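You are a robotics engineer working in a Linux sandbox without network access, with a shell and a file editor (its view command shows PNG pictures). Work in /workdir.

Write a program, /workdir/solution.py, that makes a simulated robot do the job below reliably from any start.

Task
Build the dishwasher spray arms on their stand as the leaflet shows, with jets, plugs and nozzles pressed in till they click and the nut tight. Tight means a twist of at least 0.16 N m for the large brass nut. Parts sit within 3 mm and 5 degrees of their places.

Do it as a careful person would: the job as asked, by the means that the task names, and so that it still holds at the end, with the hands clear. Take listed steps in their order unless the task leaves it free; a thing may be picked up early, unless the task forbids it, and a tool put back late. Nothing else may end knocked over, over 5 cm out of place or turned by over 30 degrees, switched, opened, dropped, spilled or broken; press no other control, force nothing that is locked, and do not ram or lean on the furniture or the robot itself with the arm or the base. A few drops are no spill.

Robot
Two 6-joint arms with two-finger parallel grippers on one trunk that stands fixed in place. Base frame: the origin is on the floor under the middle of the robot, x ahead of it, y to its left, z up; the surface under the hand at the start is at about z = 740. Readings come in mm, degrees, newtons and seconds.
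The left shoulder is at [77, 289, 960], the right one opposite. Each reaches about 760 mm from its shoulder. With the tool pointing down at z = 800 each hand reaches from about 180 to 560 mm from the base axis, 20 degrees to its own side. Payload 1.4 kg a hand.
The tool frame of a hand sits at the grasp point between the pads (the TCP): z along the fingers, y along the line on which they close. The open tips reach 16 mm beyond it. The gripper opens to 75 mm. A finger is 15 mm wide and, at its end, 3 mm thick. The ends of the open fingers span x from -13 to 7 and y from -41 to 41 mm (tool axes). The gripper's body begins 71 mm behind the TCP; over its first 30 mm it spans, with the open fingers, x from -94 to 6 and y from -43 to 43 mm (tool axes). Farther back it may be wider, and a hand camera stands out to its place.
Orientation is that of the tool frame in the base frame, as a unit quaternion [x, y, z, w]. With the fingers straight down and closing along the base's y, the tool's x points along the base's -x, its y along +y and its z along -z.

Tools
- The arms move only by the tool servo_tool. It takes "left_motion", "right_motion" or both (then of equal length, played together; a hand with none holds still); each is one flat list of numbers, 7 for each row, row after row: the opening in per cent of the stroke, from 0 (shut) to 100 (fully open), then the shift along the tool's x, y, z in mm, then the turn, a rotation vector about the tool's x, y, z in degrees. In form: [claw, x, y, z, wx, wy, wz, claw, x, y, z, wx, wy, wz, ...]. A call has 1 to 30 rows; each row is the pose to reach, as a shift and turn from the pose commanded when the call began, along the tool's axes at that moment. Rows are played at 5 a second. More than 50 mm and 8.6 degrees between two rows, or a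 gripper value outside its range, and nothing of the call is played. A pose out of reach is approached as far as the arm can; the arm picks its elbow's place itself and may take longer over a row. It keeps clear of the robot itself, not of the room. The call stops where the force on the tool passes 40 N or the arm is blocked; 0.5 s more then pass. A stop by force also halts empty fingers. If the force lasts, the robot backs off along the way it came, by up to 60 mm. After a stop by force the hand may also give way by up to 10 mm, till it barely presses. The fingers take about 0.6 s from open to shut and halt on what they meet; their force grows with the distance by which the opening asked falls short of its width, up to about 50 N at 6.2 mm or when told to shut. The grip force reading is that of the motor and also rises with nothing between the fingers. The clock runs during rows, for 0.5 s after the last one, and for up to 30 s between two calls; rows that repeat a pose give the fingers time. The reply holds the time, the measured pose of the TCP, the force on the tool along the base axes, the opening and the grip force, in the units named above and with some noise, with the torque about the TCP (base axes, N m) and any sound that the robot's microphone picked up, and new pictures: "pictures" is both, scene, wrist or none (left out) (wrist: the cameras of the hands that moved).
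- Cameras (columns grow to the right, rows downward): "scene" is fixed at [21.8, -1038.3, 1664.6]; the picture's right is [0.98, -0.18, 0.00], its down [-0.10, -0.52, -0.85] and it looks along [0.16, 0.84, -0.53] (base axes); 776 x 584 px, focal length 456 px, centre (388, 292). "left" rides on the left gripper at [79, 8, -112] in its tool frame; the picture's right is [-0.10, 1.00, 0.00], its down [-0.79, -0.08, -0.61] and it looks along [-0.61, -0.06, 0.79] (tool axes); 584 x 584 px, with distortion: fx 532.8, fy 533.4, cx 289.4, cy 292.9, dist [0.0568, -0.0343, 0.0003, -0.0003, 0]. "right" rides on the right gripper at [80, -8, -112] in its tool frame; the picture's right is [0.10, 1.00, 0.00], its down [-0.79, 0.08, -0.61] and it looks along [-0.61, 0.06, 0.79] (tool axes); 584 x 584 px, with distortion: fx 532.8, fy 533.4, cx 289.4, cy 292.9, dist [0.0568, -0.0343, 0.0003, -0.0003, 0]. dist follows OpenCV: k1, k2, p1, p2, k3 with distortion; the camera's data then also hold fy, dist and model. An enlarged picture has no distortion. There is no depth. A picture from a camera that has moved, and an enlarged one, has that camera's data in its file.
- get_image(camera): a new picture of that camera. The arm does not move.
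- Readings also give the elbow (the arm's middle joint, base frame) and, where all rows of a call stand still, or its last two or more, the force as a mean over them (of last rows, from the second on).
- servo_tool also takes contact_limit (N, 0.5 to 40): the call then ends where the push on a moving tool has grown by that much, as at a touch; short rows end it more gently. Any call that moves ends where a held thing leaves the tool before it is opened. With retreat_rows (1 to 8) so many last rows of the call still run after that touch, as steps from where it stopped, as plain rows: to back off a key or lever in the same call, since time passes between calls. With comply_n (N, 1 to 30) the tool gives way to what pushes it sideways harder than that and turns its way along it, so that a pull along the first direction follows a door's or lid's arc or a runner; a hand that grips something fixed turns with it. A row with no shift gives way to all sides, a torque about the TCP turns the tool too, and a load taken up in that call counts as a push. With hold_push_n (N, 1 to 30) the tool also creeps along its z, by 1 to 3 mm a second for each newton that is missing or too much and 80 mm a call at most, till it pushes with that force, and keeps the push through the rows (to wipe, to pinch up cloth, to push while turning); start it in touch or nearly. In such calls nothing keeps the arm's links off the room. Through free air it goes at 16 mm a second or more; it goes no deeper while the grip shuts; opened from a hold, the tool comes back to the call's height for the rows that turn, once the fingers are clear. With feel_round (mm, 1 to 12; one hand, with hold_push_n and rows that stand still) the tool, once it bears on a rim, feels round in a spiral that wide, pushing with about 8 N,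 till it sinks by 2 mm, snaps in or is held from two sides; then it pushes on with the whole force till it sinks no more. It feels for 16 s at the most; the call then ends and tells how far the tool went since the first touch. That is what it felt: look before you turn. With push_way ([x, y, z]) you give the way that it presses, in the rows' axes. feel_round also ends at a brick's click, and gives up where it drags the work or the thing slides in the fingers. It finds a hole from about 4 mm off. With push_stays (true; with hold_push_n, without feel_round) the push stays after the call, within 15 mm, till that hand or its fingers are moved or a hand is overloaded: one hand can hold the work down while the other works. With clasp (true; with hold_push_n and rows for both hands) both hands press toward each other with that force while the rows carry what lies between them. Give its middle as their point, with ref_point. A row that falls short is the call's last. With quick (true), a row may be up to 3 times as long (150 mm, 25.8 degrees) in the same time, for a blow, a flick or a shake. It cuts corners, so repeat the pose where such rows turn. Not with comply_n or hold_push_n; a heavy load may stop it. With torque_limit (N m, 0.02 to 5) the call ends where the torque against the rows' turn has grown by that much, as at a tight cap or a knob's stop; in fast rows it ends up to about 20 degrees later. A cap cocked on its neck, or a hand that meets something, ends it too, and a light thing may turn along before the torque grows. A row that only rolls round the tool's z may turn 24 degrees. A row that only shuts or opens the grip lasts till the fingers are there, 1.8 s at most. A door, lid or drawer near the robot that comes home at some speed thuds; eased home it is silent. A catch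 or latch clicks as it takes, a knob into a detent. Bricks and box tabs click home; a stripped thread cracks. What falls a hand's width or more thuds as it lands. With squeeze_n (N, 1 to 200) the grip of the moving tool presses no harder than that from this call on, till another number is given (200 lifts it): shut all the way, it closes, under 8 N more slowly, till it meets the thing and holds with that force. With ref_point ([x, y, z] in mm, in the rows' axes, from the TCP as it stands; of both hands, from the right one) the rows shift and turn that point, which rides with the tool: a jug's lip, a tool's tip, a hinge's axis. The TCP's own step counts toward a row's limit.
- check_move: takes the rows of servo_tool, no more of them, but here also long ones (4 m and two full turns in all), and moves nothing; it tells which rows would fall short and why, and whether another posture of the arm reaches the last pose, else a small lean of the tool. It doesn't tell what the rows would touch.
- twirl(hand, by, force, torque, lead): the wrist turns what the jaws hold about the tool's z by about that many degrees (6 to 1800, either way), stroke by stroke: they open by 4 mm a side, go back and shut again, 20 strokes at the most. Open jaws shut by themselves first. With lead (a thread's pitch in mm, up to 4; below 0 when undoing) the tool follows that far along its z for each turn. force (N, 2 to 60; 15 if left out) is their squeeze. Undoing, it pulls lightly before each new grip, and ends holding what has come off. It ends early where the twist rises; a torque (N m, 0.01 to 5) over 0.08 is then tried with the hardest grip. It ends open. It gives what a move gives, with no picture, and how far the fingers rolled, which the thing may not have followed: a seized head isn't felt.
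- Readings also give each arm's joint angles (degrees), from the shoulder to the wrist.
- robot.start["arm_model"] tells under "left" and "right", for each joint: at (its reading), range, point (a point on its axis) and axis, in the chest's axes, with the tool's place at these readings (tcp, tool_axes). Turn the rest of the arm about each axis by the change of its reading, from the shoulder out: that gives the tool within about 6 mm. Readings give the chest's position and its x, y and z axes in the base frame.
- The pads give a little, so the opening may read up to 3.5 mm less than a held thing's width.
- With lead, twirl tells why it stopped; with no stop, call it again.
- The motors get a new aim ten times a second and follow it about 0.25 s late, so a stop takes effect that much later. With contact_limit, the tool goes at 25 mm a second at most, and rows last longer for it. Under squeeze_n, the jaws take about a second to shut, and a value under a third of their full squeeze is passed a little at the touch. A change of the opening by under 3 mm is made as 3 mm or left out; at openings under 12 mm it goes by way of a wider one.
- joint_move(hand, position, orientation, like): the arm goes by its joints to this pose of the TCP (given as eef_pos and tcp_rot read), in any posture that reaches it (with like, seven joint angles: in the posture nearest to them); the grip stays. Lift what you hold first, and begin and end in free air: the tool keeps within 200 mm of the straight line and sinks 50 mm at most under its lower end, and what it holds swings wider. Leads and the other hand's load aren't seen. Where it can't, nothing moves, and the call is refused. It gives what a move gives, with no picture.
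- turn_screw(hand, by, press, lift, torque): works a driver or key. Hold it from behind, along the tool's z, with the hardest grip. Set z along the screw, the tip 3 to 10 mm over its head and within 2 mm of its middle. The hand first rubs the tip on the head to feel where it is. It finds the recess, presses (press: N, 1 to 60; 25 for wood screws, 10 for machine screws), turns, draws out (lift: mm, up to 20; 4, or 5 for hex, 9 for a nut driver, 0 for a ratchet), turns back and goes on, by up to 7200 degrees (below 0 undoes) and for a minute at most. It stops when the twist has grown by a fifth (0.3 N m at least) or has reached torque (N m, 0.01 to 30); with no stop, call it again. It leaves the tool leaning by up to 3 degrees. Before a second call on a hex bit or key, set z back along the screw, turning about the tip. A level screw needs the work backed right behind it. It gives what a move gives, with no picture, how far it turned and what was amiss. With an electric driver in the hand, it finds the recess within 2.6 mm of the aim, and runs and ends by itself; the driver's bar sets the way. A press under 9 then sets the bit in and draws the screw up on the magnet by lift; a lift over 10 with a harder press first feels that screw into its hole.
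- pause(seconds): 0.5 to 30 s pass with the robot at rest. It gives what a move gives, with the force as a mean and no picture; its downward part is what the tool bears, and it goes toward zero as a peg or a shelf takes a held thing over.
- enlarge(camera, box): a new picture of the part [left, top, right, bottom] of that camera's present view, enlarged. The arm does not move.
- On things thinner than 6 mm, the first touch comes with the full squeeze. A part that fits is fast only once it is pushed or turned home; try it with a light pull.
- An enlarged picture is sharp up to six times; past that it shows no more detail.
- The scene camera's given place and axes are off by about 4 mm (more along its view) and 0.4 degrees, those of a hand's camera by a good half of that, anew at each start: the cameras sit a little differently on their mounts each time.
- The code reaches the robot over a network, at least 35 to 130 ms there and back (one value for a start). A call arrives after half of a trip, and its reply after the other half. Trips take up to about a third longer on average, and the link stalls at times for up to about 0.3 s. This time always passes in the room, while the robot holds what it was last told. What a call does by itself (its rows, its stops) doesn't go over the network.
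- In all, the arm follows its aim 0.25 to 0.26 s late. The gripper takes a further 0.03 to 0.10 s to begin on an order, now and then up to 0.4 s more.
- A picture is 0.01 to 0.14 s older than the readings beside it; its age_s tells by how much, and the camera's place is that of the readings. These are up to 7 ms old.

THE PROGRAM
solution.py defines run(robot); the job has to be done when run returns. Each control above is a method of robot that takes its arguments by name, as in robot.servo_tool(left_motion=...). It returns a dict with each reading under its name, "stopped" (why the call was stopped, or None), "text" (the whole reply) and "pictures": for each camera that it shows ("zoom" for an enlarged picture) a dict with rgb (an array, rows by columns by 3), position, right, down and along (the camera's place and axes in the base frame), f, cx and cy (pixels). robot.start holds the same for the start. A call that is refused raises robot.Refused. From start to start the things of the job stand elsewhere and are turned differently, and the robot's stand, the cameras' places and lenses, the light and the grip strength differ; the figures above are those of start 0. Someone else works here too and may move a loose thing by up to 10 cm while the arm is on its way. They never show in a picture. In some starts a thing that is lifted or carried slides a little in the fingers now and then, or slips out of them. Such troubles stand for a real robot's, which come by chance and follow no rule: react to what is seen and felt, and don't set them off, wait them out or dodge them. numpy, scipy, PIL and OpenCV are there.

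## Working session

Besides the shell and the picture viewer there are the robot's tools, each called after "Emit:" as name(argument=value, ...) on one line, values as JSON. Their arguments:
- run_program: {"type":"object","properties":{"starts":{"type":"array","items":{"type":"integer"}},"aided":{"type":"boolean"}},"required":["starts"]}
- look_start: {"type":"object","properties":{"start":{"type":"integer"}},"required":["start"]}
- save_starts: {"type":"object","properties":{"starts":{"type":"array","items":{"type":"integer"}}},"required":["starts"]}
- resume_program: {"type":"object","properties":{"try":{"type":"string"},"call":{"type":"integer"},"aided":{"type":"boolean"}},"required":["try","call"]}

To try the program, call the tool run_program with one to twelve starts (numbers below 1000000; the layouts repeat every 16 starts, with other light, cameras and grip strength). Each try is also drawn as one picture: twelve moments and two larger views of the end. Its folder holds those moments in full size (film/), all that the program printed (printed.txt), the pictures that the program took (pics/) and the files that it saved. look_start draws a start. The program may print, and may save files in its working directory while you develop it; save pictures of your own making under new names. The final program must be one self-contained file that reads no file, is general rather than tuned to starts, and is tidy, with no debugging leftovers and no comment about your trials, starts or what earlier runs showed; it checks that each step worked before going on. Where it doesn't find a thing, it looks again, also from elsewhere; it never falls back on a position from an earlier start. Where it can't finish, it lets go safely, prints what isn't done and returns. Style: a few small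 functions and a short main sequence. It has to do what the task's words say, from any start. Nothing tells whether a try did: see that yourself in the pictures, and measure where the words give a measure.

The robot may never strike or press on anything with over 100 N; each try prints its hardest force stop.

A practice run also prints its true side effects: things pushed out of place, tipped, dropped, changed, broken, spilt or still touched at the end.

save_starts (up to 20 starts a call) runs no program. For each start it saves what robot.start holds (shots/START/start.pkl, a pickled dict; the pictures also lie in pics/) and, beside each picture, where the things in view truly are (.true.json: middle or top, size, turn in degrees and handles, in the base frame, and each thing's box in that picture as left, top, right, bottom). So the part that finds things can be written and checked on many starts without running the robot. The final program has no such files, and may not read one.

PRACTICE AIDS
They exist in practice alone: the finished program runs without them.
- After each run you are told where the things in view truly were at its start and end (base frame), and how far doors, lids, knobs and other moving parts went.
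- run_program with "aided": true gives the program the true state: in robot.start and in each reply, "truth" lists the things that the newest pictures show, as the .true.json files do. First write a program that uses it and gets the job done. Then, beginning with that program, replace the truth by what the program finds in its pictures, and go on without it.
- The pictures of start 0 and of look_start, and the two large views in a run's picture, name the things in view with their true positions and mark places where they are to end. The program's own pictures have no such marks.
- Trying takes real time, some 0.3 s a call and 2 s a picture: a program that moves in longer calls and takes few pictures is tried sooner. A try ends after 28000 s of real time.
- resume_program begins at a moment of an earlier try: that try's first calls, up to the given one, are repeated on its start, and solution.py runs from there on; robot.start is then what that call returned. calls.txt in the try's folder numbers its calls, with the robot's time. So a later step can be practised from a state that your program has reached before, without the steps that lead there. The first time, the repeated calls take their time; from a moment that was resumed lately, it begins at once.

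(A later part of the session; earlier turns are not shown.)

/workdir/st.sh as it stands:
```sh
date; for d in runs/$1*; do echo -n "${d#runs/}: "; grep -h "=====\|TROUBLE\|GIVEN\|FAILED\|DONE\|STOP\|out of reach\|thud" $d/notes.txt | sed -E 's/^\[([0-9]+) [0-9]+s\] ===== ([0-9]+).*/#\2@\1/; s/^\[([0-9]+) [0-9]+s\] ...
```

Emit:
run_program(starts=[104,105,106,107,108,109,110,111,112,113,114,115], aided=false)

```text
start 104: the program ran to its end; ended at 1812 s after 1021 calls; force stops 0; side effects: none; picture: runs/046_start104/film.png
truly, at the start (base frame, mm): spray arm stand middle [657.0, 105.0, 812.0], turned 7.0 degrees; white bearing ring middle [414.0, -171.0, 745.0], turned 74.0 degrees; steel wash arm middle [486.0, 49.0, 765.0], turned -95.0 degrees; orange spacer middle [431.0, -284.0, 755.0], turned -159.0 degrees; green rinse arm middle [424.0, 55.0, 762.0], turned -95.0 degrees; white bearing ring middle [592.0, -305.0, 753.0], turned -103.0 degrees; blue wash jet middle [459.0, 375.0, 748.0], turned -121.0 degrees; blue wash jet middle [513.0, 411.0, 756.0], turned -21.0 degrees; blue wash jet middle [450.0, 310.0, 750.0], turned -162.0 degrees; blue wash jet middle [683.0, 379.0, 748.0], turned -7.0 degrees; blue wash jet middle [544.0, 296.0, 756.0], turned -91.0 degrees; red end plug middle [479.0, 261.0, 758.0], turned -36.0 degrees; red end plug middle [577.0, 257.0, 758.0], turned 90.0 degrees; yellow rinse nozzle middle [527.0, -371.0, 747.0], turned -146.0 degrees; yellow rinse nozzle middle [481.0, -367.0, 747.0], turned -136.0 degrees; yellow rinse nozzle middle [437.0, -233.0, 747.0], turned -43.0 degrees
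truly, at the end (base frame, mm): spray arm stand middle [621.0, 102.0, 812.0], turned -2.0 degrees; white bearing ring middle [621.0, 102.0, 785.0], turned 96.0 degrees; steel wash arm middle [621.0, 102.0, 801.0], turned -30.0 degrees; orange spacer middle [621.0, 102.0, 827.0], turned -174.0 degrees; green rinse arm middle [505.0, 253.0, 759.0], turned 135.0 degrees; white bearing ring middle [592.0, -305.0, 753.0], turned -103.0 degrees; blue wash jet middle [686.0, 65.0, 810.0], turned -128.0 degrees; blue wash jet middle [713.0, 49.0, 810.0], turned -151.0 degrees; blue wash jet middle [658.0, 81.0, 809.0], turned -148.0 degrees; blue wash jet middle [585.0, 123.0, 810.0], turned -120.0 degrees; blue wash jet middle [557.0, 139.0, 810.0], turned -150.0 degrees; red end plug middle [739.0, 34.0, 809.0], turned 87.0 degrees; red end plug middle [503.0, 170.0, 809.0], turned 74.0 degrees; yellow rinse nozzle middle [458.0, 17.0, 755.0], turned 9.0 degrees; yellow rinse nozzle middle [589.0, 168.0, 773.0], turned -33.0 degrees; large brass nut middle [511.0, -265.0, 755.0], turned -169.0 degrees
Trouble: the left arm cannot reach that far.
Trouble: the green rinse arm cannot be turned.
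Trouble: the green rinse arm cannot be turned.
Trouble: the green rinse arm cannot be turned.
Trouble: the green rinse arm cannot be turned.
Trouble: the green rinse arm cannot be turned.
Trouble: the green rinse arm cannot be turned.
Trouble: the green rinse arm cannot be turned.
Trouble: the green rinse arm cannot be turned.
Trouble: the green rinse arm was not seen on the stand.
Trouble: the green rinse arm was not seen on the stand.
Trouble: the green rinse arm was not seen on the stand.
Trouble: the green rinse arm was not seen on the stand.
Trouble: the green rinse arm was not seen on the stand.
Trouble: the green rinse arm was not seen on the stand.

start 105: the program ran to its end; ended at 1762 s after 911 calls; force stops 0; side effects: none; picture: runs/046_start105/film.png
truly, at the start (base frame, mm): spray arm stand middle [527.0, -66.0, 812.0], turned -86.0 degrees; white bearing ring middle [428.0, -466.0, 749.0], turned -16.0 degrees; steel wash arm middle [386.0, -63.0, 765.0], turned -85.0 degrees; orange spacer middle [502.0, -481.0, 755.0], turned -64.0 degrees; green rinse arm middle [313.0, -26.0, 762.0], turned -87.0 degrees; white bearing ring middle [324.0, -316.0, 745.0], turned -153.0 degrees; blue wash jet middle [440.0, 284.0, 756.0], turned -114.0 degrees; blue wash jet middle [527.0, 213.0, 756.0], turned -31.0 degrees; blue wash jet middle [511.0, 161.0, 756.0], turned -9.0 degrees; blue wash jet middle [480.0, 326.0, 756.0], turned -86.0 degrees; blue wash jet middle [481.0, 142.0, 756.0], turned -1.0 degrees; blue wash jet middle [399.0, 339.0, 748.0], turned 121.0 degrees; red end plug middle [385.0, 206.0, 750.0], turned -144.0 degrees; yellow rinse nozzle middle [433.0, -339.0, 755.0], turned -14.0 degrees; yellow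 rinse nozzle middle [500.0, -437.0, 755.0], turned 112.0 degrees; yellow rinse nozzle middle [467.0, -394.0, 755.0], turned 126.0 degrees
truly, at the end (base frame, mm): spray arm stand middle [527.0, -66.0, 812.0], turned -86.0 degrees; steel wash arm middle [528.0, -66.0, 801.0], turned -54.0 degrees; orange spacer middle [527.0, -66.0, 827.0], turned 19.0 degrees; green rinse arm middle [528.0, -67.0, 850.0], turned 125.0 degrees; white bearing ring middle [527.0, -67.0, 863.0], turned 176.0 degrees; blue wash jet middle [552.0, -100.0, 809.0], turned 50.0 degrees; blue wash jet middle [590.0, -152.0, 809.0], turned 168.0 degrees; blue wash jet middle [571.0, -126.0, 809.0], turned 37.0 degrees; blue wash jet middle [485.0, -6.0, 809.0], turned -137.0 degrees; blue wash jet middle [466.0, 20.0, 809.0], turned -98.0 degrees; blue wash jet middle [503.0, -32.0, 809.0], turned -51.0 degrees; red end plug middle [448.0, 44.0, 809.0], turned 159.0 degrees; red end plug middle [607.0, -176.0, 809.0], turned -47.0 degrees; yellow rinse nozzle middle [597.0, -164.0, 856.0], turned -174.0 degrees; yellow rinse nozzle middle [458.0, 31.0, 856.0], turned -139.0 degrees; yellow rinse nozzle middle [562.0, -115.0, 856.0], turned -176.0 degrees

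start 106: the program ran to its end; ended at 2266 s after 1197 calls; force stops 0; side effects: none; picture: runs/046_start106/film.png
truly, at the start (base frame, mm): spray arm stand middle [531.0, 53.0, 812.0], turned -77.0 degrees; white bearing ring middle [517.0, -326.0, 745.0], turned 110.0 degrees; steel wash arm middle [386.0, 82.0, 765.0], turned -84.0 degrees; orange spacer middle [327.0, -223.0, 755.0], turned -102.0 degrees; green rinse arm middle [324.0, 75.0, 762.0], turned -84.0 degrees; white bearing ring middle [357.0, -323.0, 745.0], turned -37.0 degrees; blue wash jet middle [411.0, 459.0, 756.0], turned 174.0 degrees; blue wash jet middle [361.0, 473.0, 748.0], turned -76.0 degrees; blue wash jet middle [492.0, 372.0, 756.0], turned 152.0 degrees; blue wash jet middle [549.0, 412.0, 756.0], turned -84.0 degrees; blue wash jet middle [511.0, 452.0, 756.0], turned -127.0 degrees; blue wash jet middle [476.0, 329.0, 756.0], turned -149.0 degrees; red end plug middle [427.0, 378.0, 758.0], turned 85.0 degrees; red end plug middle [392.0, 299.0, 758.0], turned -133.0 degrees; yellow rinse nozzle middle [403.0, -136.0, 755.0], turned -69.0 degrees; yellow rinse nozzle middle [383.0, -196.0, 755.0], turned -89.0 degrees
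truly, at the end (base frame, mm): spray arm stand middle [531.0, 53.0, 812.0], turned -76.0 degrees; white bearing ring middle [531.0, 53.0, 863.0], turned 80.0 degrees; steel wash arm middle [531.0, 53.0, 801.0], turned -49.0 degrees; orange spacer middle [531.0, 53.0, 827.0], turned -67.0 degrees; green rinse arm middle [531.0, 54.0, 850.0], turned 133.0 degrees; white bearing ring middle [531.0, 53.0, 785.0], turned -50.0 degrees; blue wash jet middle [580.0, -2.0, 809.0], turned 25.0 degrees; blue wash jet middle [559.0, 21.0, 809.0], turned -153.0 degrees; blue wash jet middle [503.0, 84.0, 809.0], turned -64.0 degrees; blue wash jet middle [601.0, -26.0, 810.0], turned -47.0 degrees; blue wash jet middle [482.0, 108.0, 809.0], turned -154.0 degrees; red end plug middle [441.0, 155.0, 809.0], turned 65.0 degrees; red end plug middle [621.0, -49.0, 809.0], turned -40.0 degrees; yellow rinse nozzle middle [612.0, -34.0, 856.0], turned 66.0 degrees; yellow rinse nozzle middle [449.0, 142.0, 856.0], turned 44.0 degrees; yellow rinse nozzle middle [490.0, 98.0, 856.0], turned -135.0 degrees
Trouble: the fingers do not get round the blue jet.
Trouble: the red plug is not where it was.
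Trouble: the right arm was stopped in row 19 (right hand): the held thing left the tool; the commanded pose is now the measured one.
Trouble: the yellow nozzle is not where it was.
Trouble: the yellow nozzle is not where it was.
Trouble: the yellow nozzle is not where it was.
Trouble: the yellow nozzle is not where it was.
Trouble: the yellow nozzle is not where it was.
Trouble: the yellow nozzle is not where it was.
Trouble: the yellow nozzle is not where it was.

start 107: the program ran to its end; ended at 1861 s after 938 calls; force stops 0; side effects: none; picture: runs/046_start107/film.png
truly, at the start (base frame, mm): spray arm stand middle [474.0, -70.0, 812.0], turned -97.0 degrees; white bearing ring middle [268.0, -350.0, 745.0], turned -128.0 degrees; steel wash arm middle [338.0, -60.0, 765.0], turned -90.0 degrees; orange spacer middle [431.0, -347.0, 763.0], turned -111.0 degrees; green rinse arm middle [254.0, -31.0, 759.0], turned -95.0 degrees; white bearing ring middle [269.0, -458.0, 745.0], turned -169.0 degrees; blue wash jet middle [504.0, 195.0, 756.0], turned -158.0 degrees; blue wash jet middle [439.0, 283.0, 756.0], turned -160.0 degrees; blue wash jet middle [259.0, 265.0, 748.0], turned 41.0 degrees; red end plug middle [500.0, 306.0, 758.0], turned 96.0 degrees; red end plug middle [555.0, 161.0, 750.0], turned -133.0 degrees; yellow rinse nozzle middle [511.0, -408.0, 755.0], turned 41.0 degrees; yellow rinse nozzle middle [429.0, -499.0, 747.0], turned 34.0 degrees; yellow rinse nozzle middle [467.0, -470.0, 747.0], turned 28.0 degrees; yellow rinse nozzle middle [428.0, -479.0, 747.0], turned 93.0 degrees; large brass nut middle [514.0, -306.0, 755.0], turned 60.0 degrees
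truly, at the end (base frame, mm): spray arm stand middle [474.0, -70.0, 812.0], turned -97.0 degrees; steel wash arm middle [475.0, -69.0, 801.0], turned -30.0 degrees; orange spacer middle [474.0, -69.0, 827.0], turned -60.0 degrees; green rinse arm middle [474.0, -70.0, 850.0], turned 152.0 degrees; white bearing ring middle [474.0, -70.0, 863.0], turned 158.0 degrees; blue wash jet middle [411.0, -32.0, 809.0], turned 103.0 degrees; blue wash jet middle [383.0, -16.0, 810.0], turned -127.0 degrees; blue wash jet middle [438.0, -48.0, 809.0], turned -119.0 degrees; blue wash jet middle [511.0, -91.0, 809.0], turned 67.0 degrees; blue wash jet middle [566.0, -123.0, 809.0], turned -164.0 degrees; blue wash jet middle [539.0, -107.0, 810.0], turned -74.0 degrees; red end plug middle [592.0, -138.0, 809.0], turned -87.0 degrees; red end plug middle [357.0, -1.0, 809.0], turned 165.0 degrees; yellow rinse nozzle middle [580.0, -127.0, 857.0], turned -58.0 degrees; large brass nut middle [474.0, -70.0, 875.0], turned 99.0 degrees; rinse nozzle board middle [423.0, -347.0, 750.0], turned -89.0 degrees
Trouble: the right arm was stopped in row 6 (right hand): the held thing left the tool; the commanded pose is now the measured one.
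Trouble: the spindle is not where it was.

start 108: the program ran to its end; ended at 1201 s after 592 calls; force stops 0; side effects: none; picture: runs/046_start108/film.png
truly, at the start (base frame, mm): spray arm stand middle [528.0, -74.0, 812.0], turned -21.0 degrees; white bearing ring middle [496.0, -222.0, 753.0], turned -156.0 degrees; steel wash arm middle [391.0, -29.0, 765.0], turned -90.0 degrees; orange spacer middle [595.0, -244.0, 753.0], turned -85.0 degrees; green rinse arm middle [328.0, -29.0, 762.0], turned -90.0 degrees; white bearing ring middle [321.0, -337.0, 745.0], turned -147.0 degrees; blue wash jet middle [408.0, 408.0, 748.0], turned -87.0 degrees; blue wash jet middle [329.0, 255.0, 748.0], turned -28.0 degrees; blue wash jet middle [452.0, 280.0, 756.0], turned -79.0 degrees; blue wash jet middle [407.0, 197.0, 756.0], turned 33.0 degrees; blue wash jet middle [466.0, 351.0, 756.0], turned -51.0 degrees; red end plug middle [564.0, 416.0, 750.0], turned 84.0 degrees; red end plug middle [480.0, 194.0, 758.0], turned 19.0 degrees; yellow rinse nozzle middle [344.0, -288.0, 747.0], turned -80.0 degrees; yellow rinse nozzle middle [459.0, -424.0, 747.0], turned -84.0 degrees; yellow rinse nozzle middle [377.0, -433.0, 747.0], turned 154.0 degrees
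truly, at the end (base frame, mm): spray arm stand middle [528.0, -74.0, 812.0], turned -21.0 degrees; white bearing ring middle [496.0, -222.0, 753.0], turned -156.0 degrees; steel wash arm middle [529.0, -75.0, 801.0], turned -63.0 degrees; orange spacer middle [595.0, -244.0, 753.0], turned -85.0 degrees; green rinse arm middle [328.0, -29.0, 762.0], turned -90.0 degrees; white bearing ring middle [529.0, -75.0, 785.0], turned -113.0 degrees; blue wash jet middle [548.0, -112.0, 810.0], turned 118.0 degrees; blue wash jet middle [480.0, 20.0, 809.0], turned -169.0 degrees; blue wash jet middle [510.0, -37.0, 810.0], turned -168.0 degrees; blue wash jet middle [577.0, -169.0, 810.0], turned 71.0 degrees; blue wash jet middle [495.0, -9.0, 809.0], turned 121.0 degrees; blue wash jet middle [563.0, -140.0, 810.0], turned -61.0 degrees; red end plug middle [466.0, 46.0, 809.0], turned 174.0 degrees; red end plug middle [591.0, -195.0, 809.0], turned 120.0 degrees; yellow rinse nozzle middle [344.0, -288.0, 747.0], turned -80.0 degrees; yellow rinse nozzle middle [459.0, -424.0, 747.0], turned -84.0 degrees
Trouble: the fingers do not get round the red plug.
Trouble: no way was found to take the orange spacer.
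Trouble: no way was found to take the orange spacer.
Trouble: no way was found to take the orange spacer.
Trouble: no way was found to take the orange spacer.
Trouble: no way was found to take the orange spacer.
Trouble: no way was found to take the orange spacer.
Trouble: no way was found to take the orange spacer.
Trouble: no way was found to take the orange spacer.
Trouble: no way was found to take the orange spacer.

start 109: the program ran to its end; ended at 1983 s after 991 calls; force stops 0; side effects: none; picture: runs/046_start109/film.png
truly, at the start (base frame, mm): spray arm stand middle [515.0, 49.0, 812.0], turned -97.0 degrees; steel wash arm middle [388.0, -10.0, 765.0], turned -90.0 degrees; orange spacer middle [310.0, -418.0, 755.0], turned 74.0 degrees; green rinse arm middle [325.0, -10.0, 762.0], turned -90.0 degrees; white bearing ring middle [438.0, -295.0, 753.0], turned 36.0 degrees; blue wash jet middle [431.0, 338.0, 756.0], turned 141.0 degrees; blue wash jet middle [545.0, 399.0, 748.0], turned 86.0 degrees; blue wash jet middle [361.0, 310.0, 748.0], turned 69.0 degrees; blue wash jet middle [450.0, 192.0, 756.0], turned -85.0 degrees; blue wash jet middle [389.0, 358.0, 756.0], turned -43.0 degrees; blue wash jet middle [584.0, 216.0, 750.0], turned -9.0 degrees; red end plug middle [499.0, 360.0, 758.0], turned -1.0 degrees; red end plug middle [334.0, 193.0, 750.0], turned 12.0 degrees; yellow rinse nozzle middle [335.0, -356.0, 747.0], turned -63.0 degrees; yellow rinse nozzle middle [309.0, -239.0, 747.0], turned 33.0 degrees; yellow rinse nozzle middle [369.0, -435.0, 747.0], turned -46.0 degrees
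truly, at the end (base frame, mm): spray arm stand middle [515.0, 49.0, 812.0], turned -97.0 degrees; white bearing ring middle [515.0, 49.0, 863.0], turned 161.0 degrees; steel wash arm middle [516.0, 49.0, 801.0], turned -53.0 degrees; orange spacer middle [516.0, 50.0, 827.0], turned -162.0 degrees; green rinse arm middle [515.0, 50.0, 850.0], turned -51.0 degrees; white bearing ring middle [515.0, 49.0, 785.0], turned 18.0 degrees; blue wash jet middle [491.0, 83.0, 809.0], turned 16.0 degrees; blue wash jet middle [561.0, -10.0, 809.0], turned -40.0 degrees; blue wash jet middle [580.0, -35.0, 809.0], turned 157.0 degrees; blue wash jet middle [472.0, 108.0, 809.0], turned -153.0 degrees; blue wash jet middle [541.0, 16.0, 809.0], turned 20.0 degrees; red end plug middle [598.0, -59.0, 809.0], turned -131.0 degrees; red end plug middle [434.0, 158.0, 809.0], turned -80.0 degrees; yellow rinse nozzle middle [478.0, 97.0, 856.0], turned -143.0 degrees; yellow rinse nozzle middle [553.0, 3.0, 856.0], turned 171.0 degrees; yellow rinse nozzle middle [440.0, 143.0, 856.0], turned -109.0 degrees
Trouble: the blue jet is not held properly.
Trouble: the fingers do not get round the yellow nozzle.
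Trouble: the fingers do not get round the yellow nozzle.

start 110: the program ran to its end; ended at 2104 s after 1180 calls; force stops 0; side effects: none; picture: runs/046_start110/film.png
truly, at the start (base frame, mm): spray arm stand middle [486.0, 95.0, 812.0], turned 163.0 degrees; white bearing ring middle [277.0, -364.0, 745.0], turned -8.0 degrees; steel wash arm middle [348.0, 44.0, 765.0], turned -88.0 degrees; orange spacer middle [261.0, -174.0, 755.0], turned -138.0 degrees; green rinse arm middle [285.0, 42.0, 762.0], turned -88.0 degrees; white bearing ring middle [409.0, -160.0, 753.0], turned -45.0 degrees; blue wash jet middle [284.0, 316.0, 748.0], turned 150.0 degrees; blue wash jet middle [370.0, 324.0, 756.0], turned -57.0 degrees; blue wash jet middle [426.0, 337.0, 756.0], turned -22.0 degrees; blue wash jet middle [337.0, 390.0, 756.0], turned -51.0 degrees; blue wash jet middle [334.0, 245.0, 756.0], turned 79.0 degrees; red end plug middle [537.0, 358.0, 750.0], turned -124.0 degrees; yellow rinse nozzle middle [297.0, -304.0, 747.0], turned -26.0 degrees; yellow rinse nozzle middle [528.0, -340.0, 747.0], turned -98.0 degrees; yellow rinse nozzle middle [377.0, -216.0, 755.0], turned 30.0 degrees; yellow rinse nozzle middle [426.0, -318.0, 755.0], turned 36.0 degrees
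truly, at the end (base frame, mm): spray arm stand middle [486.0, 95.0, 812.0], turned 163.0 degrees; white bearing ring middle [485.0, 95.0, 863.0], turned -35.0 degrees; steel wash arm middle [486.0, 95.0, 801.0], turned -111.0 degrees; orange spacer middle [486.0, 94.0, 827.0], turned -112.0 degrees; green rinse arm middle [486.0, 95.0, 850.0], turned 71.0 degrees; white bearing ring middle [486.0, 95.0, 785.0], turned -113.0 degrees; blue wash jet middle [471.0, 55.0, 809.0], turned 177.0 degrees; blue wash jet middle [523.0, 194.0, 809.0], turned 156.0 degrees; blue wash jet middle [449.0, -4.0, 809.0], turned -137.0 degrees; blue wash jet middle [460.0, 25.0, 810.0], turned -171.0 degrees; blue wash jet middle [512.0, 164.0, 809.0], turned 153.0 degrees; blue wash jet middle [501.0, 134.0, 809.0], turned 173.0 degrees; red end plug middle [438.0, -33.0, 809.0], turned 69.0 degrees; red end plug middle [534.0, 222.0, 809.0], turned -147.0 degrees; yellow rinse nozzle middle [506.0, 151.0, 856.0], turned 179.0 degrees; yellow rinse nozzle middle [466.0, 38.0, 856.0], turned 52.0 degrees
Trouble: the blue jet is not held properly.
Trouble: the blue jet is not where it was.
Trouble: a yellow nozzle does not click in.

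start 111: the program ran to its end; ended at 1792 s after 948 calls; force stops 0; side effects: none; picture: runs/046_start111/film.png
truly, at the start (base frame, mm): spray arm stand middle [518.0, -52.0, 812.0], turned -98.0 degrees; white bearing ring middle [333.0, -333.0, 745.0], turned 179.0 degrees; steel wash arm middle [388.0, 2.0, 765.0], turned -88.0 degrees; orange spacer middle [427.0, -430.0, 755.0], turned 133.0 degrees; green rinse arm middle [325.0, -1.0, 762.0], turned -88.0 degrees; white bearing ring middle [534.0, -448.0, 745.0], turned -89.0 degrees; blue wash jet middle [398.0, 222.0, 756.0], turned 62.0 degrees; blue wash jet middle [486.0, 352.0, 756.0], turned 74.0 degrees; blue wash jet middle [348.0, 227.0, 750.0], turned 148.0 degrees; blue wash jet middle [396.0, 351.0, 756.0], turned -2.0 degrees; blue wash jet middle [490.0, 212.0, 756.0], turned 123.0 degrees; blue wash jet middle [576.0, 395.0, 748.0], turned -92.0 degrees; red end plug middle [528.0, 382.0, 758.0], turned -116.0 degrees; yellow rinse nozzle middle [571.0, -305.0, 755.0], turned 163.0 degrees; yellow rinse nozzle middle [427.0, -262.0, 755.0], turned 138.0 degrees; yellow rinse nozzle middle [490.0, -366.0, 755.0], turned 146.0 degrees
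truly, at the end (base frame, mm): spray arm stand middle [518.0, -52.0, 812.0], turned -98.0 degrees; white bearing ring middle [517.0, -52.0, 863.0], turned 153.0 degrees; steel wash arm middle [518.0, -51.0, 801.0], turned 168.0 degrees; orange spacer middle [518.0, -52.0, 827.0], turned -136.0 degrees; green rinse arm middle [518.0, -51.0, 850.0], turned -12.0 degrees; blue wash jet middle [591.0, -66.0, 809.0], turned 81.0 degrees; blue wash jet middle [560.0, -60.0, 809.0], turned 80.0 degrees; blue wash jet middle [477.0, -43.0, 809.0], turned -86.0 degrees; blue wash jet middle [446.0, -36.0, 809.0], turned 17.0 degrees; red end plug middle [385.0, -24.0, 809.0], turned -20.0 degrees; red end plug middle [652.0, -79.0, 809.0], turned 114.0 degrees; yellow rinse nozzle middle [577.0, -64.0, 856.0], turned -175.0 degrees; large brass nut middle [518.0, -52.0, 876.0], turned -108.0 degrees; wash jet board middle [459.0, 286.0, 750.0], turned -87.0 degrees; rinse nozzle board middle [486.0, -288.0, 750.0], turned -97.0 degrees

start 112: the program ran to its end; ended at 2111 s after 999 calls; force stops 0; side effects: none; picture: runs/046_start112/film.png
truly, at the start (base frame, mm): spray arm stand middle [532.0, -80.0, 812.0], turned 69.0 degrees; white bearing ring middle [462.0, -483.0, 745.0], turned -6.0 degrees; steel wash arm middle [388.0, -60.0, 765.0], turned -90.0 degrees; orange spacer middle [407.0, -417.0, 763.0], turned 139.0 degrees; green rinse arm middle [325.0, -60.0, 762.0], turned -90.0 degrees; white bearing ring middle [596.0, -492.0, 745.0], turned -46.0 degrees; blue wash jet middle [468.0, 311.0, 756.0], turned -156.0 degrees; blue wash jet middle [502.0, 267.0, 756.0], turned -151.0 degrees; blue wash jet middle [401.0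, 307.0, 756.0], turned -170.0 degrees; blue wash jet middle [368.0, 296.0, 748.0], turned -42.0 degrees; blue wash jet middle [566.0, 290.0, 756.0], turned -176.0 degrees; red end plug middle [433.0, 153.0, 758.0], turned -26.0 degrees; red end plug middle [332.0, 195.0, 750.0], turned 69.0 degrees; yellow rinse nozzle middle [335.0, -339.0, 747.0], turned 101.0 degrees; yellow rinse nozzle middle [359.0, -438.0, 747.0], turned 58.0 degrees; yellow rinse nozzle middle [562.0, -270.0, 755.0], turned -163.0 degrees
truly, at the end (base frame, mm): spray arm stand middle [532.0, -80.0, 812.0], turned 69.0 degrees; white bearing ring middle [532.0, -80.0, 785.0], turned 146.0 degrees; steel wash arm middle [533.0, -79.0, 801.0], turned -60.0 degrees; orange spacer middle [533.0, -80.0, 827.0], turned 155.0 degrees; green rinse arm middle [532.0, -80.0, 850.0], turned -62.0 degrees; white bearing ring middle [532.0, -80.0, 863.0], turned 159.0 degrees; blue wash jet middle [512.0, -43.0, 811.0], turned -8.0 degrees; blue wash jet middle [480.0, 12.0, 809.0], turned -165.0 degrees; blue wash jet middle [586.0, -171.0, 809.0], turned 64.0 degrees; blue wash jet middle [554.0, -116.0, 809.0], turned 76.0 degrees; blue wash jet middle [496.0, -15.0, 809.0], turned -169.0 degrees; blue wash jet middle [570.0, -144.0, 809.0], turned 164.0 degrees; red end plug middle [601.0, -197.0, 809.0], turned 85.0 degrees; red end plug middle [465.0, 38.0, 809.0], turned -101.0 degrees; yellow rinse nozzle middle [504.0, -27.0, 856.0], turned 60.0 degrees; yellow rinse nozzle middle [589.0, -186.0, 856.0], turned 17.0 degrees
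Trouble: the yellow nozzle is not held properly.
Trouble: no way was found to take the yellow nozzle.
Trouble: no way was found to take the yellow nozzle.
Trouble: no way was found to take the yellow nozzle.
Trouble: no way was found to take the yellow nozzle.
Trouble: no way was found to take the yellow nozzle.
Trouble: no way was found to take the yellow nozzle.
Trouble: no way was found to take the yellow nozzle.
Trouble: no way was found to take the yellow nozzle.
Trouble: no way was found to take the yellow nozzle.

start 113: the program ran to its end; ended at 1981 s after 1055 calls; force stops 0; side effects: none; picture: runs/046_start113/film.png
truly, at the start (base frame, mm): spray arm stand middle [594.0, 60.0, 812.0], turned -97.0 degrees; white bearing ring middle [518.0, -261.0, 753.0], turned -9.0 degrees; steel wash arm middle [443.0, -1.0, 765.0], turned -97.0 degrees; orange spacer middle [459.0, -322.0, 763.0], turned 72.0 degrees; green rinse arm middle [381.0, 7.0, 762.0], turned -97.0 degrees; white bearing ring middle [378.0, -243.0, 745.0], turned 173.0 degrees; blue wash jet middle [612.0, 371.0, 756.0], turned -157.0 degrees; blue wash jet middle [648.0, 173.0, 748.0], turned 134.0 degrees; blue wash jet middle [409.0, 291.0, 748.0], turned 121.0 degrees; blue wash jet middle [452.0, 356.0, 756.0], turned -33.0 degrees; blue wash jet middle [416.0, 231.0, 748.0], turned -90.0 degrees; red end plug middle [663.0, 267.0, 750.0], turned -77.0 degrees; red end plug middle [518.0, 377.0, 758.0], turned 45.0 degrees; yellow rinse nozzle middle [412.0, -419.0, 747.0], turned 120.0 degrees; yellow rinse nozzle middle [647.0, -288.0, 747.0], turned 55.0 degrees; yellow rinse nozzle middle [513.0, -355.0, 755.0], turned -167.0 degrees
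truly, at the end (base frame, mm): spray arm stand middle [594.0, 60.0, 812.0], turned -97.0 degrees; white bearing ring middle [594.0, 60.0, 863.0], turned 59.0 degrees; steel wash arm middle [595.0, 60.0, 801.0], turned -44.0 degrees; orange spacer middle [594.0, 61.0, 827.0], turned 147.0 degrees; green rinse arm middle [594.0, 61.0, 850.0], turned 137.0 degrees; white bearing ring middle [594.0, 60.0, 785.0], turned -162.0 degrees; blue wash jet middle [649.0, 9.0, 809.0], turned -147.0 degrees; blue wash jet middle [541.0, 111.0, 809.0], turned -120.0 degrees; blue wash jet middle [564.0, 89.0, 809.0], turned -1.0 degrees; blue wash jet middle [625.0, 31.0, 809.0], turned 106.0 degrees; blue wash jet middle [518.0, 133.0, 810.0], turned -137.0 degrees; blue wash jet middle [672.0, -13.0, 810.0], turned -179.0 degrees; red end plug middle [496.0, 154.0, 809.0], turned 15.0 degrees; red end plug middle [693.0, -33.0, 809.0], turned -74.0 degrees; yellow rinse nozzle middle [550.0, 102.0, 857.0], turned 4.0 degrees; yellow rinse nozzle middle [507.0, 143.0, 856.0], turned 46.0 degrees

start 114: the program ran to its end; ended at 2378 s after 1297 calls; force stops 0; side effects: none; picture: runs/046_start114/film.png
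truly, at the start (base frame, mm): spray arm stand middle [590.0, -3.0, 812.0], turned -66.0 degrees; white bearing ring middle [524.0, -176.0, 753.0], turned -70.0 degrees; steel wash arm middle [443.0, 25.0, 765.0], turned -92.0 degrees; orange spacer middle [520.0, -244.0, 763.0], turned -179.0 degrees; green rinse arm middle [354.0, 37.0, 756.0], turned 87.0 degrees; white bearing ring middle [366.0, -206.0, 745.0], turned -31.0 degrees; blue wash jet middle [520.0, 380.0, 756.0], turned 21.0 degrees; blue wash jet middle [545.0, 425.0, 756.0], turned -7.0 degrees; blue wash jet middle [457.0, 245.0, 756.0], turned -38.0 degrees; blue wash jet middle [379.0, 316.0, 748.0], turned -125.0 degrees; blue wash jet middle [445.0, 389.0, 756.0], turned -23.0 degrees; red end plug middle [614.0, 265.0, 750.0], turned -73.0 degrees; red end plug middle [405.0, 382.0, 758.0], turned -2.0 degrees; yellow rinse nozzle middle [612.0, -401.0, 747.0], turned -47.0 degrees; yellow rinse nozzle middle [553.0, -364.0, 750.0], turned -101.0 degrees; yellow rinse nozzle middle [404.0, -318.0, 747.0], turned 25.0 degrees
truly, at the end (base frame, mm): spray arm stand middle [578.0, -4.0, 812.0], turned -72.0 degrees; white bearing ring middle [578.0, -5.0, 863.0], turned -63.0 degrees; steel wash arm middle [579.0, -5.0, 801.0], turned 132.0 degrees; orange spacer middle [579.0, -5.0, 827.0], turned -102.0 degrees; green rinse arm middle [578.0, -4.0, 850.0], turned 130.0 degrees; white bearing ring middle [578.0, -4.0, 785.0], turned -7.0 degrees; blue wash jet middle [551.0, 27.0, 810.0], turned 71.0 degrees; blue wash jet middle [508.0, 74.0, 810.0], turned -7.0 degrees; blue wash jet middle [530.0, 50.0, 809.0], turned 125.0 degrees; blue wash jet middle [607.0, -36.0, 809.0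], turned -109.0 degrees; red end plug middle [488.0, 97.0, 810.0], turned -76.0 degrees; red end plug middle [670.0, -106.0, 809.0], turned -109.0 degrees; yellow rinse nozzle middle [655.0, -96.0, 856.0], turned -142.0 degrees; yellow rinse nozzle middle [540.0, 42.0, 856.0], turned -163.0 degrees; yellow rinse nozzle middle [501.0, 88.0, 856.0], turned -145.0 degrees; yellow rinse nozzle middle [617.0, -50.0, 856.0], turned -140.0 degrees
Trouble: the spindle is not where it was.
Trouble: the fingers do not get round the blue jet.
Trouble: the fingers do not get round the red plug.
Trouble: the green rinse arm is not held properly.
Trouble: the green rinse arm is not held properly.
Trouble: the fingers do not get round the yellow nozzle.
Trouble: the nut does not go on the thread.

start 115: the program ran to its end; ended at 2070 s after 1194 calls; force stops 0; side effects: none; picture: runs/046_start115/film.png
truly, at the start (base frame, mm): spray arm stand middle [590.0, 118.0, 812.0], turned -79.0 degrees; steel wash arm middle [448.0, 128.0, 765.0], turned -93.0 degrees; orange spacer middle [451.0, -286.0, 753.0], turned 12.0 degrees; green rinse arm middle [385.0, 131.0, 762.0], turned -93.0 degrees; blue wash jet middle [416.0, 486.0, 748.0], turned 75.0 degrees; blue wash jet middle [513.0, 342.0, 756.0], turned 111.0 degrees; blue wash jet middle [494.0, 381.0, 756.0], turned 135.0 degrees; blue wash jet middle [392.0, 411.0, 748.0], turned -72.0 degrees; red end plug middle [460.0, 455.0, 761.0], turned -90.0 degrees; red end plug middle [565.0, 344.0, 759.0], turned 170.0 degrees; yellow rinse nozzle middle [372.0, -201.0, 747.0], turned -109.0 degrees; yellow rinse nozzle middle [631.0, -160.0, 747.0], turned 44.0 degrees; yellow rinse nozzle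 middle [384.0, -168.0, 747.0], turned -132.0 degrees; yellow rinse nozzle middle [523.0, -125.0, 755.0], turned -110.0 degrees; large brass nut middle [506.0, -191.0, 755.0], turned -146.0 degrees; wash jet board middle [520.0, 430.0, 750.0], turned -90.0 degrees
truly, at the end (base frame, mm): spray arm stand middle [590.0, 118.0, 812.0], turned -80.0 degrees; white bearing ring middle [590.0, 118.0, 863.0], turned 143.0 degrees; steel wash arm middle [591.0, 118.0, 801.0], turned -40.0 degrees; orange spacer middle [590.0, 117.0, 827.0], turned 146.0 degrees; green rinse arm middle [590.0, 118.0, 850.0], turned -40.0 degrees; white bearing ring middle [590.0, 118.0, 785.0], turned 2.0 degrees; blue wash jet middle [648.0, 70.0, 809.0], turned 148.0 degrees; blue wash jet middle [672.0, 50.0, 809.0], turned -164.0 degrees; blue wash jet middle [623.0, 91.0, 809.0], turned -69.0 degrees; blue wash jet middle [534.0, 165.0, 809.0], turned -101.0 degrees; blue wash jet middle [559.0, 145.0, 809.0], turned 11.0 degrees; red end plug middle [695.0, 31.0, 809.0], turned -3.0 degrees; red end plug middle [486.0, 205.0, 809.0], turned -74.0 degrees; yellow rinse nozzle middle [499.0, 195.0, 856.0], turned 22.0 degrees; yellow rinse nozzle middle [682.0, 41.0, 857.0], turned -116.0 degrees; yellow rinse nozzle middle [545.0, 156.0, 857.0], turned -117.0 degrees
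truly, parts that move: brown carton back wall turns from 90 (shut) to 0 (open) degrees: 178 at the start, 178 to 178 on the way, 178 at the end; brown carton left wall turns from 90 (shut) to 0 (open) degrees: 2 at the start, 2 to 2 on the way, 2 at the end; brown carton left bottom flap turns from 90 (shut) to 0 (open) degrees: 0 at the start, 0 to 0 on the way, 0 at the end; brown carton back bottom flap turns from 90 (shut) to 0 (open) degrees: 0 at the start, 0 to 0 on the way, 0 at the end
```

```bash
cd /workdir && bash st.sh 046 | sed -E 's/#[0-9]+@[0-9]+ (#[0-9]+@[0-9]+ )+(#[0-9]+@[0-9]+)/.. \2/g; s/torque grew by the amount asked; the co?m?//g' | cut -c1-700; p(){ echo "=== $1"; awk -F'[][ ]' -v a=$2 -v b=$3 '$2>=a && $2<=b' runs/046_start$1/notes.txt | grep -v "colours\|CHECKP\|TRUTH" | cut -c1-150; }; grep -n "=== 1[3-9]" runs/046_start104/notes.txt | cut -c1-60; grep "spacer" runs/046_start108/notes.txt | head -14 | cut -c1-150; grep "locate" runs/046_start108/notes.txt runs/045_start92/notes.txt | cut -c1-150
```

```text
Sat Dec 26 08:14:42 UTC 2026
046_start104: .. #7@210 @262 STOP l arm was blocked (hand on something outsi .. #15@573 @615 STOP r arm was blocked (hand on something outsi .. #18@752 @842 STOP l arm was blocked (hand on something outsi @858 STOP l arm was blocked (hand on something outsi @860 !left arm cannot reach that far  @874 !green rinse arm cannot be turned  @885 !green rinse arm cannot be turned  @896 !green rinse arm cannot be turned  @907 !green rinse arm cannot be turned  @918 !green rinse arm cannot be turned  @929 !green rinse arm cannot be turned  @940 !green rinse arm cannot be turned  @951 !green rinse arm cannot be turned  @951 GIVEN UP nozzle 4 #19@959 @961 !green rinse arm was not seen on the stand  @973
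046_start105: .. #22@791 @893 STOP r  @902 STOP r  #23@907 @911 DONE [911 3741s] DO
046_start106: .. #6@185 @197 !fingers do not get round the blue jet  .. #12@498 @513 !red plug is not where it was  .. #18@774 @791 STOP r held thing left the tool; the commanded  @791 TEXT heard: thud @791 !right arm was stopped in row 19 (right hand):  @827 !yellow nozzle is not where it was  @840 !yellow nozzle is not where it was  @853 !yellow nozzle is not where it was  @866 !yellow nozzle is not where it was  @878 !yellow nozzle is not where it was  @891 !yellow nozzle is not where it was  @904 !yellow nozzle is not where it was  .. #22@1074 @1180 STOP l  @1188 STOP l  #23@1193 @1197 DONE [1197 4418s] D
046_start107: .. #4@108 @116 STOP r held thing left the tool; the commanded  @116 !right arm was stopped in row 6 (right hand): t @138 !spindle is not where it was  .. #22@836 @922 STOP r  @929 STOP r  #23@934 @938 DONE [938 3846s] DO
046_start108: .. #11@445 @459 !fingers do not get round the red plug  #12@489 #13@551 @551 TROUBLE no way was found to take the orange spa @557 TROUBLE no way was found to take the orange spa @562 TROUBLE no way was found to take the orange spa @567 TROUBLE no way was found to take the orange spa @572 TROUBLE no way was found to take the orange spa @577 TROUBLE no way was found to take the orange spa @582 TROUBLE no way was found to take the orange spa @587 TROUBLE no way was found to take the orange spa @592 TROUBLE no way was found to take the orange spa @592 FAILED Traceback (most recent call last): 
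046_start109: .. #9@248 @301 !blue jet is not held properly  .. #17@671 @686 !fingers do not get round the yellow nozzle  @703 !fingers do not get round the yellow nozzle  .. #22@883 @974 STOP l  @982 STOP l  #23@987 @991 DONE [991 3770s] DO
046_start110: .. #8@261 @276 !blue jet is not held properly  #9@315 @318 !blue jet is not where it was  .. #17@684 @896 TROUBLE a yellow nozzle does not click in  .. #22@1072 @1163 STOP l  @1171 STOP l  #23@1176 @1180 DONE [1180 4339s] D
046_start111: .. #22@844 @930 STOP r  @939 STOP r  #23@944 @948 DONE [948 3738s] DO
046_start112: .. #16@562 @581 REACH r #17@622 @698 TEXT heard: thud @702 !yellow nozzle is not held properly  #18@763 @766 TROUBLE no way was found to take the yellow noz @773 TROUBLE no way was found to take the yellow noz @780 TROUBLE no way was found to take the yellow noz @787 TROUBLE no way was found to take the yellow noz @794 TROUBLE no way was found to take the yellow noz @801 TROUBLE no way was found to take the yellow noz @808 TROUBLE no way was found to take the yellow noz @815 TROUBLE no way was found to take the yellow noz @822 TROUBLE no way was found to take the yellow noz @822 GIVEN UP nozzle 4 .. #22@885 @893 stroke 0 8.19 0 31.0 [0.01, 0.04, 0.11] thud @897 stroke 1 7.69 0 
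046_start113: .. #22@881 @1037 STOP l  @1046 STOP l  #23@1051 @1055 DONE [1055 3968s] D
046_start114: .. #4@116 @130 !spindle is not where it was  #5@148 @164 !fingers do not get round the blue jet  .. #12@480 @505 !fingers do not get round the red plug  #13@569 #14@596 @610 !green rinse arm is not held properly  @617 !green rinse arm is not held properly  .. #17@727 @751 !fingers do not get round the yellow nozzle  .. #21@999 @1076 !nut does not go on the thread  #22@1112 @1276 STOP l  @1283 STOP l  #23@1288 @1297 DONE [1297 4777s] D
046_start115: .. #16@738 @787 STOP r arm was blocked (hand on something outsi .. #22@1046 @1176 STOP l  @1185 STOP l  #23@1190 @1194 DONE [1194 4548s] D
373:[511 1938s] ===== 13 the spacer cpu 244
399:[553 2048s] ===== 14 the rinse arm cpu 256
414:[573 2099s] ===== 15 nozzle 1 cpu 261
451:[618 2241s] ===== 16 nozzle 2 cpu 275
496:[677 2471s] ===== 17 nozzle 3 cpu 295
544:[752 2740s] ===== 18 nozzle 4 cpu 316
761:[959 3512s] ===== 19 lining up the arms cpu 404
[49 253s] identify orange spacer [ 615.76 -588.1   752.  ] [0.58 0.65 0.5 ] 0.15
[52 267s] identify orange spacer [ 596.07 -241.81  750.39] [ 1.    0.09 -0.  ] 0.65
[75 393s] anchor orange spacer [ 593.48 -240.18  754.  ] 3.6 [0.23 0.   0.  ] 0.94
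[551 2040s] ===== 13 the spacer cpu 226
[551 2040s] direct orange spacer [ 593.48 -240.18  754.  ] inf None
[551 2041s] TROUBLE no way was found to take the orange spacer 
[557 2076s] identify orange spacer [ 595.96 -242.    750.3 ] [ 1.    0.08 -0.  ] 0.68
[557 2080s] anchor orange spacer [ 593.45 -240.05  754.02] 3.72 [0.31 0.   0.  ] 0.94
[557 2081s] direct orange spacer [ 593.45 -240.05  754.02] inf None
[557 2082s] TROUBLE no way was found to take the orange spacer 
[562 2121s] identify orange spacer [ 596.57 -241.76  750.06] [-1.   -0.08  0.  ] 0.69
[562 2123s] anchor orange spacer [ 593.43 -239.69  754.02] 3.96 [-0.14 -0.    0.  ] 0.95
[562 2125s] direct orange spacer [ 593.43 -239.69  754.02] inf None
[562 2125s] TROUBLE no way was found to take the orange spacer 
runs/046_start108/notes.txt:[75 380s] locate stand [528.8  -71.09 740.25] 0.53
runs/046_start108/notes.txt:[75 383s] locate green rinse arm [328.23 -26.97 761.89] 0.66
runs/046_start108/notes.txt:[75 384s] locate steel wash arm [390.98 -26.85 766.85] 0.62
runs/046_start108/notes.txt:[75 388s] locate jet board [481.59 279.76 740.2 ] 0.62
runs/046_start108/notes.txt:[75 392s] locate nozzle board [ 469.56 -297.58  739.55] 0.6
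runs/045_start92/notes.txt:[77 280s] locate stand [529.08 -71.12 739.98] 0.58
runs/045_start92/notes.txt:[77 281s] locate green rinse arm [328.42 -27.37 763.11] 0.72
runs/045_start92/notes.txt:[77 281s] locate steel wash arm [391.58 -27.06 766.02] 0.77
runs/045_start92/notes.txt:[77 281s] locate jet board [481.37 280.04 740.16] 0.55
runs/045_start92/notes.txt:[77 282s] locate nozzle board [ 469.95 -297.72  739.73] 0.49
```

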